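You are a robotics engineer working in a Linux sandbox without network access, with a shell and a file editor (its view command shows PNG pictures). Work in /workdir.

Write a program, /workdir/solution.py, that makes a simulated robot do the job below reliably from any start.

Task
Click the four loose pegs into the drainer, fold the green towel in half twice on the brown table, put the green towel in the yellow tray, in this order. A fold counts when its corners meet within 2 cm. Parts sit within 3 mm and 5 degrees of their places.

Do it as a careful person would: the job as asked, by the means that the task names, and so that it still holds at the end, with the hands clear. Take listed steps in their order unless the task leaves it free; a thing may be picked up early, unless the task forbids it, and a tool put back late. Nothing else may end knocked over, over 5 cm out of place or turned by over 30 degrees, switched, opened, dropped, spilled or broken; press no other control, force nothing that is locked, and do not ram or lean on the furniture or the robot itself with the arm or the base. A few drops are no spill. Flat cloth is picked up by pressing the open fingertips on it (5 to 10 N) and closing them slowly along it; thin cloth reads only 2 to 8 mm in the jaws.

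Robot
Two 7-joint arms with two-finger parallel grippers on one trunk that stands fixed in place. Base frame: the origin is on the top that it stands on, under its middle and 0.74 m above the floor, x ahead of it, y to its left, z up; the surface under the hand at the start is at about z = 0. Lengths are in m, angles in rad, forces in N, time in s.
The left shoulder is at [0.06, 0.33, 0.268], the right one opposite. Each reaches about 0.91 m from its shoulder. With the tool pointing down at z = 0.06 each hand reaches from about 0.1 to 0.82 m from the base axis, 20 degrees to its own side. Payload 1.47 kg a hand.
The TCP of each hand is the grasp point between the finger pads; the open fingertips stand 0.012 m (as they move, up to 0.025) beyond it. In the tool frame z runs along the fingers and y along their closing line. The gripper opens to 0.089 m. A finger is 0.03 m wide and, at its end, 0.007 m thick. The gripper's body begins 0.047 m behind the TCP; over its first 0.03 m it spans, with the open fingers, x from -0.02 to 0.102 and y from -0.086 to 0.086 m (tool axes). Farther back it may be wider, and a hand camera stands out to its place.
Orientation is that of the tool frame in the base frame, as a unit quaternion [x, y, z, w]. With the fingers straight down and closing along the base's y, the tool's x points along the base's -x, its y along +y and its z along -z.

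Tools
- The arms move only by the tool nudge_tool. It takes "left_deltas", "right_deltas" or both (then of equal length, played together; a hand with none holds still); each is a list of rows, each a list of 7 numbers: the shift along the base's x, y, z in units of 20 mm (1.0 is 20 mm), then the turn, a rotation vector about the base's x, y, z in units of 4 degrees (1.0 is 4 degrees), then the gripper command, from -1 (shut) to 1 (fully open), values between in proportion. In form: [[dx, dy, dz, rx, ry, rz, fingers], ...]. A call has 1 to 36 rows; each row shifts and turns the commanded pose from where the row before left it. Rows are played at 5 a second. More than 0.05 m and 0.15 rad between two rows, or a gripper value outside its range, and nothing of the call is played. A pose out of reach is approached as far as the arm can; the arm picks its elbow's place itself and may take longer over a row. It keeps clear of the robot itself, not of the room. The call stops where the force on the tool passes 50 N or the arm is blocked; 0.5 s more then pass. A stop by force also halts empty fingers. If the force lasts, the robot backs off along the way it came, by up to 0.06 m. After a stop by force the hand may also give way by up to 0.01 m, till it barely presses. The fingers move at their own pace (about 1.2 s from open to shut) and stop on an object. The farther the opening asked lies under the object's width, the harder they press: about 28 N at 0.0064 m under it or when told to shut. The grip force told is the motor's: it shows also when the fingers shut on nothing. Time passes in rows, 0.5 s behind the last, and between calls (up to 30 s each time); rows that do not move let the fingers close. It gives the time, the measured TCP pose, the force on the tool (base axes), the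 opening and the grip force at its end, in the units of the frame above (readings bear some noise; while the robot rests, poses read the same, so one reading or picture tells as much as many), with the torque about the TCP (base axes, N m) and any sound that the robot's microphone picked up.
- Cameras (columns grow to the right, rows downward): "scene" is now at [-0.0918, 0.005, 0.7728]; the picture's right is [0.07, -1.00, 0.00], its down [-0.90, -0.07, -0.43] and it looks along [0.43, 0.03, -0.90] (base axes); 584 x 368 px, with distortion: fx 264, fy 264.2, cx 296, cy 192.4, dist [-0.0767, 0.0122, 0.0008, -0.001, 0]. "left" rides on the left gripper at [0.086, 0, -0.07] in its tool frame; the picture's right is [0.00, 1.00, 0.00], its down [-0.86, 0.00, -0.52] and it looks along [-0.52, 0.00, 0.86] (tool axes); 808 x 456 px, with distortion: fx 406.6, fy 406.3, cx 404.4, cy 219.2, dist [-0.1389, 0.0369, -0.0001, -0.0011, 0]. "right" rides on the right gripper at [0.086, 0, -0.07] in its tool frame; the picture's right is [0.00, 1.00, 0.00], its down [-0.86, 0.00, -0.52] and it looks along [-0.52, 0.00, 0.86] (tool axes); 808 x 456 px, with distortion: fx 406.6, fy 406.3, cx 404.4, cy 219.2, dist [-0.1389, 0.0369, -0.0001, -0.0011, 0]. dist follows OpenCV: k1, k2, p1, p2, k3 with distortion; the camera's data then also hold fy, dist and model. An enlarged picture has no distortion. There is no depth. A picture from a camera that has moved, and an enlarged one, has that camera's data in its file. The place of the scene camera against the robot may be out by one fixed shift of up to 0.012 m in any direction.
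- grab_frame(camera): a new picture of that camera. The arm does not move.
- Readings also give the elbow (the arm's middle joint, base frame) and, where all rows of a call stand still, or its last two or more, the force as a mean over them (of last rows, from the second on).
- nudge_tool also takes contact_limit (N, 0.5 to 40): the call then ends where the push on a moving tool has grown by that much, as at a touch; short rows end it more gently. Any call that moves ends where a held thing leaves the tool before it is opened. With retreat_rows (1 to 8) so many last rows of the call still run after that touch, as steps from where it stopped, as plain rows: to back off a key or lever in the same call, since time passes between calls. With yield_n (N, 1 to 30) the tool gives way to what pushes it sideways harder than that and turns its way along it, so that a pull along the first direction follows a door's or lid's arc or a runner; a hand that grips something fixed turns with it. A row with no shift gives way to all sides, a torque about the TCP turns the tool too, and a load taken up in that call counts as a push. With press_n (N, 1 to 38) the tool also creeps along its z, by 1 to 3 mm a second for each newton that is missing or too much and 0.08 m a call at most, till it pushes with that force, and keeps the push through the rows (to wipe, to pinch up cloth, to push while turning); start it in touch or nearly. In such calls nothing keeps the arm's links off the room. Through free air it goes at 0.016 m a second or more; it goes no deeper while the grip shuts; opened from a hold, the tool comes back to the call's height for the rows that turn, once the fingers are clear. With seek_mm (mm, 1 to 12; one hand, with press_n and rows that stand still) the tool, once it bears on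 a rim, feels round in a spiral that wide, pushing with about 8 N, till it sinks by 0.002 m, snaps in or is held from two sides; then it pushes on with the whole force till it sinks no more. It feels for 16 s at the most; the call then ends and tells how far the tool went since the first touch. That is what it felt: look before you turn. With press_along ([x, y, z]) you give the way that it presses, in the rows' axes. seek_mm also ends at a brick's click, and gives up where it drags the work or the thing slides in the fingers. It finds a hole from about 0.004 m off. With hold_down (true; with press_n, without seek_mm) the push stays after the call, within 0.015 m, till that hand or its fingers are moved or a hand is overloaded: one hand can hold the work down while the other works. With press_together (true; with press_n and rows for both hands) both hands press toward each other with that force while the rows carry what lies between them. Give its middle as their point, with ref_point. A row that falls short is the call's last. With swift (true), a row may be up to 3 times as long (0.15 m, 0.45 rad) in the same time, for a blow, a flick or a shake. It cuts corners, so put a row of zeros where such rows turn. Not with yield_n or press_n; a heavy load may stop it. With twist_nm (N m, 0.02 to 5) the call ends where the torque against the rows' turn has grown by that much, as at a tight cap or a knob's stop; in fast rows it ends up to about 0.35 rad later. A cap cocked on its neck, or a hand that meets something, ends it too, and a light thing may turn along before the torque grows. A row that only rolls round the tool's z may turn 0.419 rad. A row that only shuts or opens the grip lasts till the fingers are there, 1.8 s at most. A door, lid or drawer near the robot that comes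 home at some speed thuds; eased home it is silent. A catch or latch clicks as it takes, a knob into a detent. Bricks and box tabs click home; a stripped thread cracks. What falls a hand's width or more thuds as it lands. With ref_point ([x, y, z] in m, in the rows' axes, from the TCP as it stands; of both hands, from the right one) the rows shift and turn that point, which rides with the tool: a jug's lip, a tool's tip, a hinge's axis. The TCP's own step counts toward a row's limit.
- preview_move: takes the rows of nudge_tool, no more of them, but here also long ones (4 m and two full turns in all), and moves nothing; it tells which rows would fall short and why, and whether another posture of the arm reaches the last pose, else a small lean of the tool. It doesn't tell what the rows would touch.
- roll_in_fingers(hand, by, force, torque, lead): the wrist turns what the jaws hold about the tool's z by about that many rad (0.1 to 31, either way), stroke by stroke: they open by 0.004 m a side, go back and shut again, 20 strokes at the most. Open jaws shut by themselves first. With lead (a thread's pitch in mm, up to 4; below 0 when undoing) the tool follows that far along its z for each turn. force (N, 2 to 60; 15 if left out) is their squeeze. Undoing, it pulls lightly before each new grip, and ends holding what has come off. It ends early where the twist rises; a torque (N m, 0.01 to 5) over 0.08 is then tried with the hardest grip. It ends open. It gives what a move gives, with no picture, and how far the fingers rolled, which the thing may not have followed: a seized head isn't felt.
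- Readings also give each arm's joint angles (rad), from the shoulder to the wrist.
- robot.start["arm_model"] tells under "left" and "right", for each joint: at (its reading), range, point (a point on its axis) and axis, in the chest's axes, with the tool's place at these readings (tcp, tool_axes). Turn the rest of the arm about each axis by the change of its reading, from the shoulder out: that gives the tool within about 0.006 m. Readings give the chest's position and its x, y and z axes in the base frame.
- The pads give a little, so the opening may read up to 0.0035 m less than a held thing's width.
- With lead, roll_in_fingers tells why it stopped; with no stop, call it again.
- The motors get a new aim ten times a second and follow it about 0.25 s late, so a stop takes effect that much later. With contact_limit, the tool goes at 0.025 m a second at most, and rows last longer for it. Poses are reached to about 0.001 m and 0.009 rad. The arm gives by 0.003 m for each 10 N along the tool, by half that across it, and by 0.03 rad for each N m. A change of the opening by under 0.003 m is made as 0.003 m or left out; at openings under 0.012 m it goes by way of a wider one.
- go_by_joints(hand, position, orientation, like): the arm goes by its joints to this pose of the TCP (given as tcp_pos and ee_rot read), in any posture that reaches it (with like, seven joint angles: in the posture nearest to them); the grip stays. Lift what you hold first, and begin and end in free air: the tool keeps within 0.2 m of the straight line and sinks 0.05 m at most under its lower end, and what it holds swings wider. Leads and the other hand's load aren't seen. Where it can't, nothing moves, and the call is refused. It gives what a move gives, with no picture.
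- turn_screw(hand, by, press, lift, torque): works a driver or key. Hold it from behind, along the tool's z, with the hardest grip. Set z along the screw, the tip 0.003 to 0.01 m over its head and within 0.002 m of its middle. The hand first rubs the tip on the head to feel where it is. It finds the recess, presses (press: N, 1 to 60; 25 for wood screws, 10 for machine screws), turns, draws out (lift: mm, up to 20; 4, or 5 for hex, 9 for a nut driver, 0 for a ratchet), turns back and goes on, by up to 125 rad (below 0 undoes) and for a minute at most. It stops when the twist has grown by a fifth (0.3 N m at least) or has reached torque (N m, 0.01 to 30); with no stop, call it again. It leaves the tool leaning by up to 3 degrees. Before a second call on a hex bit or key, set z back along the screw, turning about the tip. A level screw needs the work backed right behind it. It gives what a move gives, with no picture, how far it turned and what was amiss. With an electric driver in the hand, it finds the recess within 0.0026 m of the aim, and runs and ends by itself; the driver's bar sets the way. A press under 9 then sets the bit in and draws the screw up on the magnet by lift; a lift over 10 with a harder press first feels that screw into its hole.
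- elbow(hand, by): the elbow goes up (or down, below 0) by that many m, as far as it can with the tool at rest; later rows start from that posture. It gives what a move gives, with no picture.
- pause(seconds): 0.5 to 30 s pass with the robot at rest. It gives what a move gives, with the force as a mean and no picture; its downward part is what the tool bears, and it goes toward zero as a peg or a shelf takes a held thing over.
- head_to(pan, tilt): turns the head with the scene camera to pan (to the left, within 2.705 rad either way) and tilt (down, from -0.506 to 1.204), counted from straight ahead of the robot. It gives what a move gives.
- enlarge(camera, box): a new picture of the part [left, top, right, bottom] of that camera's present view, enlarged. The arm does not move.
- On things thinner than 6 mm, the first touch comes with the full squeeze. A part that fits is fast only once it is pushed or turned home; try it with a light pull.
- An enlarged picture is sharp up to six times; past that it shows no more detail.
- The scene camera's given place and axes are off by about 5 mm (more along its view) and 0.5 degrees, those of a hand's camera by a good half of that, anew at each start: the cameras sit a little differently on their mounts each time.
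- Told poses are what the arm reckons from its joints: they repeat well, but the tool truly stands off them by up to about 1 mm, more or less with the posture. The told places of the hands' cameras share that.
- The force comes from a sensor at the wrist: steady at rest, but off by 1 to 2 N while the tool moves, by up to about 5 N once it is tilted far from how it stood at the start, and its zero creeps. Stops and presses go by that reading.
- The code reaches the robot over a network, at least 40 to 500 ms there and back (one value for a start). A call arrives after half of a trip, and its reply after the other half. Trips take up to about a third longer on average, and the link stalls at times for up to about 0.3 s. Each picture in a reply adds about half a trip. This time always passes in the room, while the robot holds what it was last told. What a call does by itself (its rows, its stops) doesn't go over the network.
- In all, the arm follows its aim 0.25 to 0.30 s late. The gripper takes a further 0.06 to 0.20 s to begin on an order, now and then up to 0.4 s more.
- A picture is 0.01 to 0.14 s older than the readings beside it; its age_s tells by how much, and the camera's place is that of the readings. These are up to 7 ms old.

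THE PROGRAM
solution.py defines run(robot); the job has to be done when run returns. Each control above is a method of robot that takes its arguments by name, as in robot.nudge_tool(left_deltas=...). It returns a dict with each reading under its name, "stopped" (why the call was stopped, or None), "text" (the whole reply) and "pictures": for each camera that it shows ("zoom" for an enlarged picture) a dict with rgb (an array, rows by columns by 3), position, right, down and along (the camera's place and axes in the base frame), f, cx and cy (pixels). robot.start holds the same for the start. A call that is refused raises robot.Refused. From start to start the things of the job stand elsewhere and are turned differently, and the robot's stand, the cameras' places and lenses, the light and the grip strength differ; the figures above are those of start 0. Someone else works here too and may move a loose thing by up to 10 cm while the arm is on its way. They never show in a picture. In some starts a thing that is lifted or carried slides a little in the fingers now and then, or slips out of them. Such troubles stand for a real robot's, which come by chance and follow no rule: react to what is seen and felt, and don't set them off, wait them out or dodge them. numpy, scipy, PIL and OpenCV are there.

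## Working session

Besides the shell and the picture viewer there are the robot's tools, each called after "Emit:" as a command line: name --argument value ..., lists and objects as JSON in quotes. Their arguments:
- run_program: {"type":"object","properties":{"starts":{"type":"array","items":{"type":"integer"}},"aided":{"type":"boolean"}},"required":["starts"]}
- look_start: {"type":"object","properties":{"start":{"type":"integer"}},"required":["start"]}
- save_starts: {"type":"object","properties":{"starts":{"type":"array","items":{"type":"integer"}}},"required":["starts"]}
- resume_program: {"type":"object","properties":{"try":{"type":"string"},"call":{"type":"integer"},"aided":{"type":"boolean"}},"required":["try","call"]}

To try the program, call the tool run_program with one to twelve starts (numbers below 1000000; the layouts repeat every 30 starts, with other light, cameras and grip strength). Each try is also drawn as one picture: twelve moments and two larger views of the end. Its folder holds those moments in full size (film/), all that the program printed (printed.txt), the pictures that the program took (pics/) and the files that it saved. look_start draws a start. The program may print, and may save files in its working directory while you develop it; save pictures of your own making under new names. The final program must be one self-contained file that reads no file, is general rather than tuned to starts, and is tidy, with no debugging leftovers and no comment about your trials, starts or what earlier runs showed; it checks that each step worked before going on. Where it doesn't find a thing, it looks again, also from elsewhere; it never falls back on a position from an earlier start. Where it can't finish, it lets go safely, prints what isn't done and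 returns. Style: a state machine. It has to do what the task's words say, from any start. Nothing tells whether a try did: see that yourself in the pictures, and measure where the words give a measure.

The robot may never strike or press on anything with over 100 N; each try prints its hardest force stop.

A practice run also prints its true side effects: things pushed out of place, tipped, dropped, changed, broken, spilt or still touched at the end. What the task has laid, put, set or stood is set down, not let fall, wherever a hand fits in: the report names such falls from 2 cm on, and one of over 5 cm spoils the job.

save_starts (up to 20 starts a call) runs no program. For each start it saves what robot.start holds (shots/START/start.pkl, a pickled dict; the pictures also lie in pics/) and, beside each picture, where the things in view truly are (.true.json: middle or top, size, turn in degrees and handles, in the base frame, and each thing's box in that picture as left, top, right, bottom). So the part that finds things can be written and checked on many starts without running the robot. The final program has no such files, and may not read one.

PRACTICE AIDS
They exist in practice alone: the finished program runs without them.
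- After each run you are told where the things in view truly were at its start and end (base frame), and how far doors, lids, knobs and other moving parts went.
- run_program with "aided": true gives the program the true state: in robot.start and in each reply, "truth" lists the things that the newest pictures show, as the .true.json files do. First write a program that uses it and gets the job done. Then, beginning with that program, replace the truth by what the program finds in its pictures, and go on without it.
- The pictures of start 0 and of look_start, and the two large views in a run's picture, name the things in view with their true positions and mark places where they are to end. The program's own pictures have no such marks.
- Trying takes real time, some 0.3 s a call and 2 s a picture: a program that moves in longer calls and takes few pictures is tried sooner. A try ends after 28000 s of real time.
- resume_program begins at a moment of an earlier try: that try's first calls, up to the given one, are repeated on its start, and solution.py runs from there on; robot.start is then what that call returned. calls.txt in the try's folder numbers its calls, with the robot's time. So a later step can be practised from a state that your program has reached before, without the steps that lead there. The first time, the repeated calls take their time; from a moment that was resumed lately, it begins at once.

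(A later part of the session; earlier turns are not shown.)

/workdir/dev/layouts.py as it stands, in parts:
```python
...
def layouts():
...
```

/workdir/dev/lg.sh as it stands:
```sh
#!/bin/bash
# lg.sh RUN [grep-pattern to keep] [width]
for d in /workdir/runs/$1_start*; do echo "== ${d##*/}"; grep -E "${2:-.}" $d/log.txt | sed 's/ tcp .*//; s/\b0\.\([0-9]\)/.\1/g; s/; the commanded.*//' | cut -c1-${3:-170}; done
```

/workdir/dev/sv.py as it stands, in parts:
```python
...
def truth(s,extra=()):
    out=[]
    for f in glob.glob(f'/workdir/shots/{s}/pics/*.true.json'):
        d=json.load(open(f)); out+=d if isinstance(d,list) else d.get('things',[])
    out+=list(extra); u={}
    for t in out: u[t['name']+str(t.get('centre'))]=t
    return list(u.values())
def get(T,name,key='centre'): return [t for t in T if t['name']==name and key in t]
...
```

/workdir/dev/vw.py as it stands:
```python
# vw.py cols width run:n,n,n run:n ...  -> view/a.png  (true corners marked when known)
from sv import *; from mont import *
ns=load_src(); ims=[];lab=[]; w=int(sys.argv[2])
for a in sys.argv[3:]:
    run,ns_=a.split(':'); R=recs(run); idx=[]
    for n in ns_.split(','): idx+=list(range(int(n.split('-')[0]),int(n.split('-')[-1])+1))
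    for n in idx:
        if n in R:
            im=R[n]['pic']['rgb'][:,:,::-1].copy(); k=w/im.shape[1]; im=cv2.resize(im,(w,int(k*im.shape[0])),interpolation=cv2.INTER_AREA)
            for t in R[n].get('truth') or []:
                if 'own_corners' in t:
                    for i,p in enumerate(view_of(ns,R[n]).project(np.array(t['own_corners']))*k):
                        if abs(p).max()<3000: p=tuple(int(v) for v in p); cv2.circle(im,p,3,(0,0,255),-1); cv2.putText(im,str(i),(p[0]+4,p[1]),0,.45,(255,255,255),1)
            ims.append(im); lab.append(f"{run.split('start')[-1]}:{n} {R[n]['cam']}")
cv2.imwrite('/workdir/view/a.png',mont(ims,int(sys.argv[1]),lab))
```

```bash
cd /workdir; dev/lg.sh 028 'SETBACK|stretch|plan |pinched|stopped' 135 | sed 's/^c[0-9]* //' | head -150
```

```text
== 028_start1
t150 v23 plan .44 .14 tray [.318,.354] -> [.318,.474]
t187 v27 pinched left (.0253 .0064 1.5) [.1494,-.0413,.0271] w .002
t210 v29 stopped stopped in row 2 (right hand): the held thing left the tool
t211 v29 pinched right (.0251 .0085 6 .006) [.4052,.0417,.0525] w 0
t223 v30 pinched right (.0253 .0068 .4) [.4071,.0698,.0267] w .0032
t230 v30 stretch .4034 (.002 .0032)
t250 v32 pinched right (.0246 .0056 0) [.3996,.0521,.0258] w .002
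t257 v32 stretch .365 (.002 .002)
t270 v33 stopped stopped in row 2 (left hand): the arm was blocked (upper arm on something outside)
t270 v33 SETBACK stopped in row 2 (left hand): the arm was blocked (upper arm on something outside)
== 028_start12
t156 v23 plan .44 -.05 tray [.248,.112] -> [.338,.337]
t197 v27 pinched right (.0267 .006 1.3) [.2122,-.1453,.0279] w 0
t212 v28 pinched right (.0272 .0032 7.4) [.219,-.1638,.0288] w .0024
t237 v30 pinched left (.0267 .0064 1.6) [.3869,-.0153,.0281] w .0024
t244 v30 stretch .324 (.0024 .0024)
t251 v31 SETBACK no corner of the towel lies free
t275 v34 pinched right (.0256 .0044 0) [.2909,-.2221,.0269] w .0016
t298 v36 pinched left (.0261 .006 2.4) [.3694,.0447,.0278] w .0028
t306 v36 stretch .4342 (.0028 .0016)
t328 v38 pinched right (.0247 .0044 0) [.3695,-.1245,.0262] w .0016
t336 v38 stretch .3707 (.0028 .0012)
t336 v38 SETBACK the towel slipped out
t378 v41 pinched right (.0247 .0044 .4) [.418,.0653,.0259] w .002
t405 v43 pinched left (.0249 .0064 .9) [.4329,.0059,.0263] w .0024
t412 v43 stretch .3738 (.0024 .002)
t441 v45 pinched right (.0245 .0072 .1) [.396,.0283,.0259] w .0016
t447 v45 stopped stopped in row 1 (right hand): the held thing left the tool
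t447 v45 SETBACK stopped in row 1 (right hand): the held thing left the tool
== 028_start14
t147 v23 plan .4191 .23 tray [.236,.527] -> [.236,.572]
t186 v27 pinched left (.026 .0064 1.6) [.3687,.1666,.0272] w .002
t216 v29 pinched right (.0241 .0068 .3) [.4052,.1973,.0251] w 0
t229 v30 pinched right (.0241 .0056 .2) [.4087,.2018,.0251] w .0016
t232 v30 stopped stopped in row 9 (right hand): the held thing left the tool
t232 v30 SETBACK stopped in row 9 (right hand): the held thing left the tool
t259 v33 pinched right (.0239 .0072 .7) [.3458,.1911,.0251] w .0016
t266 v33 stretch .4399 (.002 .0016)
t287 v35 pinched right (.0238 .0052 .3) [.396,.1993,.025] w .0016
t293 v35 stretch .3254 (.002 .0016)
t305 v37 SETBACK the towel's free corner could not be pinched
t340 v40 pinched left (.0255 .0064 .5) [.4039,.2661,.0272] w .0024
t365 v42 stopped stopped in row 2 (right hand): the held thing left the tool
t366 v42 pinched right (.0239 .0116 13.3 .0068) [.3738,.2235,.049] w 0
t378 v43 pinched right (.0236 .0056 .2) [.3823,.2287,.0247] w .0028
t384 v43 stretch .3597 (.0024 .0028)
t406 v45 pinched left (.0255 .006 .1) [.3725,.2339,.0269] w .0024
t412 v45 stretch .2603 (.0024 .0028)
t425 v47 SETBACK the towel's free corner could not be pinched
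== 028_start15
t12 v5 plan .44 -.19 tray [.293,-.437] -> [.293,-.557]
t52 v9 pinched right (.0261 .008 .1 .0075) [.3356,-.1125,.0545] w 0
t62 v10 pinched right (.0262 .004 .5) [.3389,-.1101,.0277] w .0013
t66 v10 SETBACK the towel slipped out
t98 v13 pinched right (.0254 .004 1.8) [.2607,-.1423,.0269] w .0025
t125 v15 pinched left (.024 .002 7.3) [.3563,-.1435,.0252] w .002
t132 v15 stretch .378 (.002 .002)
t159 v17 pinched right (.0246 .0053 0) [.421,-.0681,.026] w .0015
t165 v17 stopped stopped in row 2 (right hand): the held thing left the tool
t165 v17 SETBACK stopped in row 2 (right hand): the held thing left the tool
t196 v20 pinched right (.025 .0073 0) [.3825,-.2844,.0262] w .002
t220 v22 pinched left (.0242 .0047 .9) [.4551,-.0973,.0251] w .002
t227 v22 stretch .4402 (.002 .0015)
t246 v24 pinched left (.024 .006 0) [.4238,-.1251,.0251] w .0015
t254 v24 stretch .37 (.0015 .0015)
t272 v26 pinched right (.025 .0045 .6) [.4382,-.3669,.0266] w .002
t280 v26 stretch .44 (.0015 .002)
t300 v28 pinched left (.0239 .0047 .6) [.4161,-.1318,.0253] w .0025
t306 v28 stretch .3524 (.0025 .002)
t326 v30 pinched right (.0247 .0027 3.9) [.4451,-.3209,.0261] w .0025
t332 v30 stretch .4175 (.0025 .0025)
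t351 v32 pinched left (.0242 .0045 .1) [.3594,-.1009,.0254] w 0
t364 v33 pinched left (.0239 .002 5.5) [.3661,-.1058,.0252] w .002
t370 v33 stretch .3324 (.002 .0025)
t390 v35 pinched right (.025 .0025 1) [.4147,-.3532,.0263] w .0015
t397 v35 stretch .44 (.002 .0015)
t416 v37 pinched left (.024 .0053 .4) [.3818,-.0974,.0253] w .0025
t422 v37 stretch .3604 (.0025 .0015)
t443 v39 pinched right (.0249 .0027 9.4) [.4506,-.3044,.0259] w .0025
t450 v39 stretch .4098 (.0025 .0025)
t469 v41 pinched left (.0242 .004 .5) [.372,-.1007,.0252] w .0015
== 028_start17
t126 v23 plan .4176 -.14 tray [.229,.113] -> [.319,.248]
t164 v27 pinched right (.0271 .0073 3.1) [.3358,-.2078,.0287] w .0073
t187 v29 pinched left (.0248 .0059 .7) [.3578,-.0982,.0263] w 0
t199 v30 pinched left (.0252 .0067 .3) [.3611,-.1005,.0264] w .0017
t201 v30 stopped stopped in row 8 (left hand): the held thing left the tool
t201 v30 SETBACK stopped in row 8 (left hand): the held thing left the tool
t224 v33 pinched left (.025 .0053 .5) [.3264,-.0838,.0265] w .0017
t231 v33 stretch .4388 (.0011 .0025)
t231 v33 SETBACK the towel slipped out
t256 v36 pinched left (.0258 .0064 2.4) [.3535,-.0589,.027] w .0017
t264 v36 stretch .4389 (.0017 .0025)
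t281 v38 pinched left (.0251 .0064 1.2) [.3843,-.0961,.0262] w .0017
t286 v38 stretch .3426 (.0017 .0025)
t305 v40 pinched right (.0252 .0073 .9) [.3977,-.2679,.0269] w .0028
t310 v40 stretch .4048 (.0017 .0025)
t330 v42 pinched left (.0252 .0059 .6) [.3577,-.1168,.0262] w 0
t342 v43 pinched left (.0251 .0056 .2) [.3575,-.122,.0263] w 0
t353 v44 pinched left (.025 .0064 .1) [.3618,-.1233,.0265] w .0008
t355 v44 SETBACK the towel's free corner could not be pinched
== 028_start25
t118 v23 plan .44 2.776e-16 tray [.23,.141] -> [.335,.336]
t147 v26 SETBACK the left hand fell short of its aim
t159 v28 SETBACK the left hand fell short of its aim
t172 v30 SETBACK the left hand fell short of its aim
== 028_start26
t13 v5 plan .44 -.09 tray [.278,-.387] -> [.308,-.462]
t57 v9 pinched right (.0252 .0073 3.6) [.2755,-.0045,.0271] w .0073
t87 v11 pinched left (.0254 .0073 .1) [.4327,.0068,.0266] w 0
t105 v12 pinched left (.0252 .0065 .1) [.4444,.0045,.0265] w 0
t118 v13 pinched left (.0253 .0059 .1) [.4534,.0048,.0271] w 0
t121 v13 SETBACK the towel's tail could not be pinched
t150 v16 pinched left (.0252 .0027 1.9) [.4367,.01,.0265] w 0
t168 v17 pinched left (.0253 .0065 2.2) [.4426,-.0124,.0267] w 0
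t185 v18 pinched left (.0252 .0065 .1) [.448,.0001,.0263] w 0
t187 v18 SETBACK the towel's tail could not be pinched
t215 v21 pinched left (.0252 .0057 .5) [.3992,.0128,.027] w 0
t232 v22 pinched left (.0252 .0067 .1) [.4045,.0078,.0269] w 0
t250 v23 pinched left (.0253 .0067 .1) [.4104,-.0102,.0269] w 0
t252 v23 SETBACK the towel's tail could not be pinched
== 028_start27
t151 v23 plan .4191 .3 tray [.144,.556] -> [.144,.631]
t199 v27 pinched left (.0262 .007 2.7) [.2661,.2682,.0282] w .007
t225 v29 pinched right (.0269 .0101 13.3 .0055) [.3086,.2491,.0521] w .0027
t231 v29 stretch .3425 (.0023 .0027)
t258 v31 pinched left (.0247 .0055 0) [.3646,.3806,.0258] w .002
t264 v31 stretch .3101 (.002 .0027)
t292 v33 pinched left (.0254 .007 3) [.3484,.3947,.0271] w .007
t299 v33 stretch .3336 (.002 .0027)
t305 v34 SETBACK no corner of the towel lies free
t331 v37 pinched left (.0249 .0051 .2) [.2685,.1364,.0263] w .0016
t357 v39 pinched right (.0252 .0047 .1) [.3575,.1704,.0266] w 0
t371 v40 pinched right (.0246 .0059 0) [.359,.1686,.0259] w .0016
t374 v40 stopped stopped in row 10 (left hand): the held thing left the tool
t374 v40 SETBACK stopped in row 10 (left hand): the held thing left the tool
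t409 v43 pinched left (.0247 .0051 .1) [.3943,.1302,.0263] w .002
t435 v45 pinched right (.0245 .0051 .8) [.3506,.2207,.0262] w .0027
t443 v45 stretch .4111 (.002 .0027)
t465 v47 pinched left (.0248 .0051 .3) [.3921,.3443,.0261] w .0016
== 028_start29
t13 v5 plan .44 -.09 tray [.288,-.293] -> [.288,-.473]
t52 v9 pinched right (.0264 .0106 12.9 .0057) [.1395,-.1195,.0554] w .0027
t74 v11 pinched left (.0246 .0057 .2) [.4242,-.007,.0258] w .0019
t81 v11 stretch .4359 (.0015 .0027)
t99 v13 pinched left (.0247 .0068 .3) [.402,-.0403,.026] w .0015
t105 v13 stretch .341 (.0015 .0023)
t129 v16 pinched left (.0247 .0011 3.2) [.4505,.0469,.0259] w .0011
t140 v17 pinched left (.0245 .0019 6.3) [.4478,.0409,.0259] w .0019
```

```bash
cd /workdir; cat dev/mock.py; cat dev/layouts.py; cat dev/sv.py; tail -5 runs/028_start1/calls.txt | cut -c1-400; ls runs/028_start1
```

```text
# dry run of solution.py on a kinematic mock that replays stored pictures: catches plain bugs
import sys,os,pickle,runpy,numpy as np
from scipy.spatial.transform import Rotation as R
sys.path.insert(0,'/workdir/dev'); from sv import *
os.makedirs('/tmp/mock',exist_ok=True); os.chdir('/tmp/mock')
if os.path.exists('views.pkl'): os.remove('views.pkl')
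S=int(sys.argv[1]); SV=surveys().get(S)
class Robot:
    class Refused(Exception): pass
    def __init__(s): s.start=pickle.load(open(f'/workdir/shots/{S}/start.pkl','rb')); s.r={k:v for k,v in s.start.items() if k!='pictures'}; s.r.update(stopped=None,text='')
    def nudge_tool(s,**k):
        for h in('left','right'):
            for row in k.get(h+'_deltas',[]):
                assert len(row)==7 and np.linalg.norm(row[:3])*.02<=.0501 and np.linalg.norm(row[3:6])*np.radians(4)<=.1501,row
                s.r[h+'_tcp_pos']=list(np.array(s.r[h+'_tcp_pos'])+np.array(row[:3])*.02); s.r[h+'_ee_rot']=list((R.from_rotvec(np.array(row[3:6])*np.radians(4))*R.from_quat(s.r[h+'_ee_rot'])).as_quat())
                s.r[h+'_gripper_width']=max((row[6]+1)/2*.089,.002)
        return dict(s.r)
    def go_by_joints(s,hand,position,orientation,like): s.r[hand+'_tcp_pos']=position; s.r[hand+'_ee_rot']=orientation; return dict(s.r)
    def head_to(s,**k): return dict(s.r)
    def pause(s,**k): return dict(s.r)
    def preview_move(s,**k): return dict(stopped=None,text='')
    def grab_frame(s,camera): return dict(pictures={camera:SV['scene'] if camera=='scene' else SV[camera+('_open' if s.r[camera+'_gripper_width']>.05 else '_shut')]})
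    def enlarge(s,camera,box): return dict(pictures=dict(zoom=s.grab_frame(camera)['pictures'][camera]))
runpy.run_path('/workdir/solution.py')['run'](Robot()); print(open('log.txt').read()[-2500:])
from sv import *
import numpy as np
def layouts():
    L={}
    for s in range(30):
        T=truth(s)
        try: T=truth(s,pickle.load(open(f'/workdir/runs/014_start{s}/survey.pkl','rb'))['truth'])
        except Exception: pass
        tb=get(T,'brown table','top'); tr=get(T,'yellow tray') or get(T,'yellow tray','top'); bl=get(T,'peg block'); pg=get(T,'drainer peg'); tw=get(T,'green towel')
        L[s]=dict(table=tb[0]['top'][:2] if tb else None,tray=((tr[0].get('centre') or tr[0]['top'])[:2],tr[0]['yaw']) if tr else None,block=(bl[0]['centre'][:2],bl[0]['yaw']) if bl else (np.mean([p['centre'][:2] for p in pg],0).tolist(),pg[0]['yaw']) if pg else None,towel=tw[0]['corners'] if tw else None)
    return L
if __name__=='__main__':
    for s,l in layouts().items():
        if any(v is None for v in l.values()): print(s,[k for k,v in l.items() if v is None])
def boxes(ns,l):
    Box=ns['Box']; flip=l['table'][0]>.25
    tb=Box(np.array(l['table']),0.,ns['TABLE_SIZE']); tr=Box(np.array(l['tray'][0]),np.radians(l['tray'][1]+90),ns['TRAY_SIZE'])
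    dr=Box(np.array([.225 if l['table'][0]>.14 else .175,l['table'][1]+(.285 if flip else -.285)]),0.,ns['PLATE_SIZE']); bl=Box(np.array(l['block'][0]),np.radians(l['block'][1]),ns['BLOCK_SIZE'])
    return tb,tr,dr,bl
def draw(ns,l,k=330):
    import cv2
    im=np.full((int(.8*k),int(1.45*k),3),255,np.uint8); px=lambda p:(int((.725-p[1])*k),int((.7-p[0])*k))
    for b,c in zip(boxes(ns,l),((170,200,230),(0,210,230),(120,60,30),(60,140,220))):
        cv2.fillPoly(im,[np.array([px(p) for p in b.place(b.size/2*np.array([(1,1),(1,-1),(-1,-1),(-1,1)]))])],c)
    for h in ns['HANDS']:
        cv2.circle(im,px(ns['BASE'][h]),int(.063*k),(90,90,90),-1); cv2.circle(im,px(ns['BASE'][h]),int(.21*k),(150,150,150),1); cv2.circle(im,px(ns['BASE'][h]),int(.68*k),(0,0,255),1)
    cv2.rectangle(im,px((.075,.04)),px((-.075,-.04)),(60,60,60),-1)
    cv2.polylines(im,[np.array([px(p) for p in l['towel']])],True,(0,160,0),2)
    return im,px
import pickle,glob,json,sys,os
sys.path.insert(0,'/workdir/dev')
def load_src(lim=100):
    ns={}
    for f in sorted(glob.glob('/workdir/src/*.py')):
        if int(os.path.basename(f)[:2])<lim: exec(compile(open(f).read(),f,'exec'),ns)
    return ns
def surveys(pat='014'):
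    out={}
    for d in glob.glob(f'/workdir/runs/{pat}_start*'):
        if os.path.exists(d+'/survey.pkl'): out[int(d.split('start')[-1])]=pickle.load(open(d+'/survey.pkl','rb'))
    return dict(sorted(out.items()))
def views(ns,sv):
    import numpy as np
    V={}
    for h in ns['HANDS']:
        m=ns['find_mount'](ns['View'](sv[h+'_open']))
        if m is None: print('no mount',h); m=np.zeros(6)
        for k in ('_open','_shut'): V[h+k]=ns['hand_view'](sv[h+k],np.array(sv['reading'][h+'_tcp_pos']),m)
    V['scene']=ns['View'](sv['scene']); return V
def truth(s,extra=()):
    out=[]
    for f in glob.glob(f'/workdir/shots/{s}/pics/*.true.json'):
        d=json.load(open(f)); out+=d if isinstance(d,list) else d.get('things',[])
    out+=list(extra); u={}
    for t in out: u[t['name']+str(t.get('centre'))]=t
    return list(u.values())
def get(T,name,key='centre'): return [t for t in T if t['name']==name and key in t]
def rundir(pat):
    return sorted(glob.glob('/workdir/runs/'+pat+('' if 'start' in pat else '*')))[-1]
def recs(pat):
    import cv2
    out={}
    with open(rundir(pat)+'/views.pkl','rb') as f:
        while True:
            try: r=pickle.load(f)
            except EOFError: break
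            r['pic']['rgb']=cv2.imdecode(r['pic']['rgb'],1); out[r['n']]=r
    return out
def view_of(ns,r):
    return ns['hand_view'](r['pic'],r['tcp'][r['cam']],r['mount']) if r['cam']!='scene' and not r['zoom'] else ns['View'](r['pic'])
158 264.7 s nudge_tool
159 265.0 s enlarge
160 267.5 s nudge_tool
161 269.5 s nudge_tool
162 270.0 s grab_frame
calls.txt
film
film.png
log.txt
pics
printed.txt
solution.py
states.pkl
views.pkl
```

```bash
cd /workdir; tail -12 runs/028_start1/log.txt | cut -c1-420; cd dev; python - <<'E'
from layouts import *
L=layouts()
for s,l in L.items():
    T=truth(s); w=[(t['name'],t.get('centre') or t.get('top'),t.get('size')) for t in T if 'wall' in t['name'] or 'cupb' in t['name'] or 'shelf' in t['name']]
    print(s,np.round(l['table'],2),w[:3])
print(sorted({t['name'] for s in range(30) for t in truth(s)}))
E
```

```text
c143 t230 v30 stretch 0.4034 (0.002 0.0032)
c146 t237 v31   TRUTH [[0.254,-0.074,0.095],[0.427,0.034,0.001],[0.24,0.324,0.082],[0.371,0.208,0.001]] open 0.41 top 0.099 tcp ([0.27,0.3357,0.11] [0.2699,-0.0577,0.1094])
c146 t237 v31 ears (([0.3675,0.1955] -3.064 8) ([0.423,0.0245] 2.864 1.058) ([0.3675,-0.0235] 2.458 8))
c149 t242 v32 corner right ([0.419,0.0395] 2.656 8) true#1 2mm z0.001
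c153 t250 v32 pinched right (0.0246 0.0056 0) [0.3996,0.0521,0.0258] w 0.002
c153 t250 v32 state open_up 489
c156 t257 v32 stretch 0.365 (0.002 0.002)
c159 t265 v33   TRUTH [[0.464,-0.035,0.009],[0.271,-0.038,0.086],[0.248,0.317,0.061],[0.435,0.33,0.001]] open 0.71 top 0.096 tcp ([0.27,0.3173,0.1107] [0.2708,-0.0375,0.1105])
c159 t265 v33 ears (([0.4845,-0.013] -2.867 8) ([0.477,0.044] -2.906 8) ([0.429,0.3155] -2.317 1.045))
c161 t270 v33 stopped stopped in row 2 (left hand): the arm was blocked (upper arm on something outside); the commanded pose is now the measured one
c161 t270 v33 SETBACK stopped in row 2 (left hand): the arm was blocked (upper arm on something outside); the commanded pose is now the measured one
c162 t270 v34   TRUTH [[0.469,-0.039,0.008],[0.271,-0.038,0.086],[0.254,0.302,0.015],[0.427,0.324,0.001]] open 0.7 top 0.096 tcp ([0.2819,0.3175,0.1336] [0.2707,-0.0375,0.1105])
0 [0.16 0.03] []
1 [0.16 0.03] []
2 [ 0.16 -0.07] []
3 [ 0.16 -0.17] []
4 [ 0.28 -0.18] []
5 [0.28 0.02] []
6 [0.12 0.18] []
7 [ 0.16 -0.17] []
8 [ 0.12 -0.27] []
9 [0.16 0.03] []
10 [0.12 0.18] []
11 [ 0.16 -0.17] []
12 [ 0.16 -0.17] []
13 [ 0.28 -0.08] []
14 [0.12 0.18] []
15 [ 0.28 -0.18] []
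16 [ 0.16 -0.27] []
17 [ 0.12 -0.22] []
18 [ 0.16 -0.22] []
19 [ 0.16 -0.12] []
20 [ 0.28 -0.08] []
21 [ 0.16 -0.12] []
22 [ 0.28 -0.08] []
23 [ 0.12 -0.17] []
24 [ 0.16 -0.07] []
25 [ 0.16 -0.17] []
26 [ 0.28 -0.08] []
27 [0.12 0.18] []
28 [ 0.16 -0.17] []
29 [ 0.28 -0.08] []
['brown table', 'drainer peg', 'glassware drainer', 'green towel', 'peg block', 'yellow tray']
```

View /workdir/runs/028_start1/film.png

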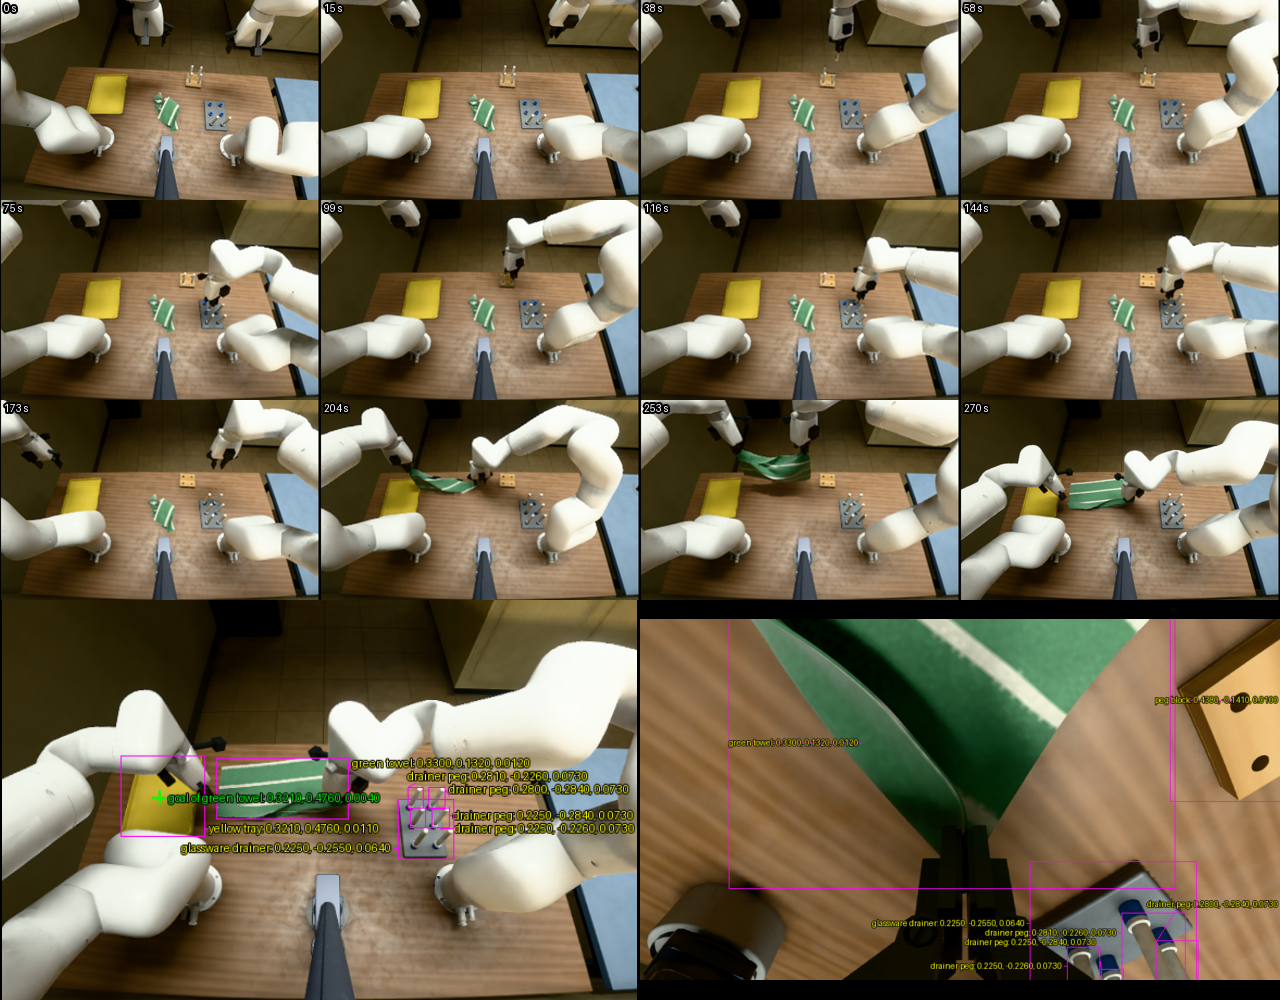

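```bash
cd /workdir; grep -nE "state|flat|strip|tips|folded|stack|end " runs/028_start5/log.txt | cut -c1-150 | tail -16; cd dev; python vw.py 3 520 028_start5:18-29
```

```text
31:c63 t135 v16 state lift_towel 337
32:c64 t138 v16 state take_tail 348
36:c73 t158 v18 state open_up 408
42:c86 t186 v20 state open_up 499
46:c94 t203 v21 state take_edge 552
49:c97 t208 v22 flat ([0.3505,0.0044] 1.623 [0.384,0.2292]) 0.08548 (([0.474,-0.18] 2.447 1.409) ([0.2295,0.189] -0.7668 2.305) ([0.4515,0.1905] -2.33
54:c107 t228 v24 state fold_once 612
56:c112 t238 v26 tips ([0.473,0.16] -2.441 3.055) ([0.461,-0.216] 2.276 0.6981) 0.3274
58:c116 t248 v27 state fold_twice 679
60:c118 t252 v28 strip ([0.4193,-0.0242] 1.589 [0.398,0.1474]) 0.05192
61:c120 t258 v29 end [0.405,-0.2149] 0.09917 width 0.1592
62:c122 t262 v30 end [0.4032,0.1636] 0.08948 width 0.1387
65:c128 t281 v31 state carry 752
67:c130 t286 v32 folded ([0.4242,-0.1014] 1.51 [0.2331,0.1591]) 0.03107
68:c132 t290 v33 stack ([0.4625,-0.2196] 2.295 2.65)
73:c144 t323 v36 state tidy_up 842
```

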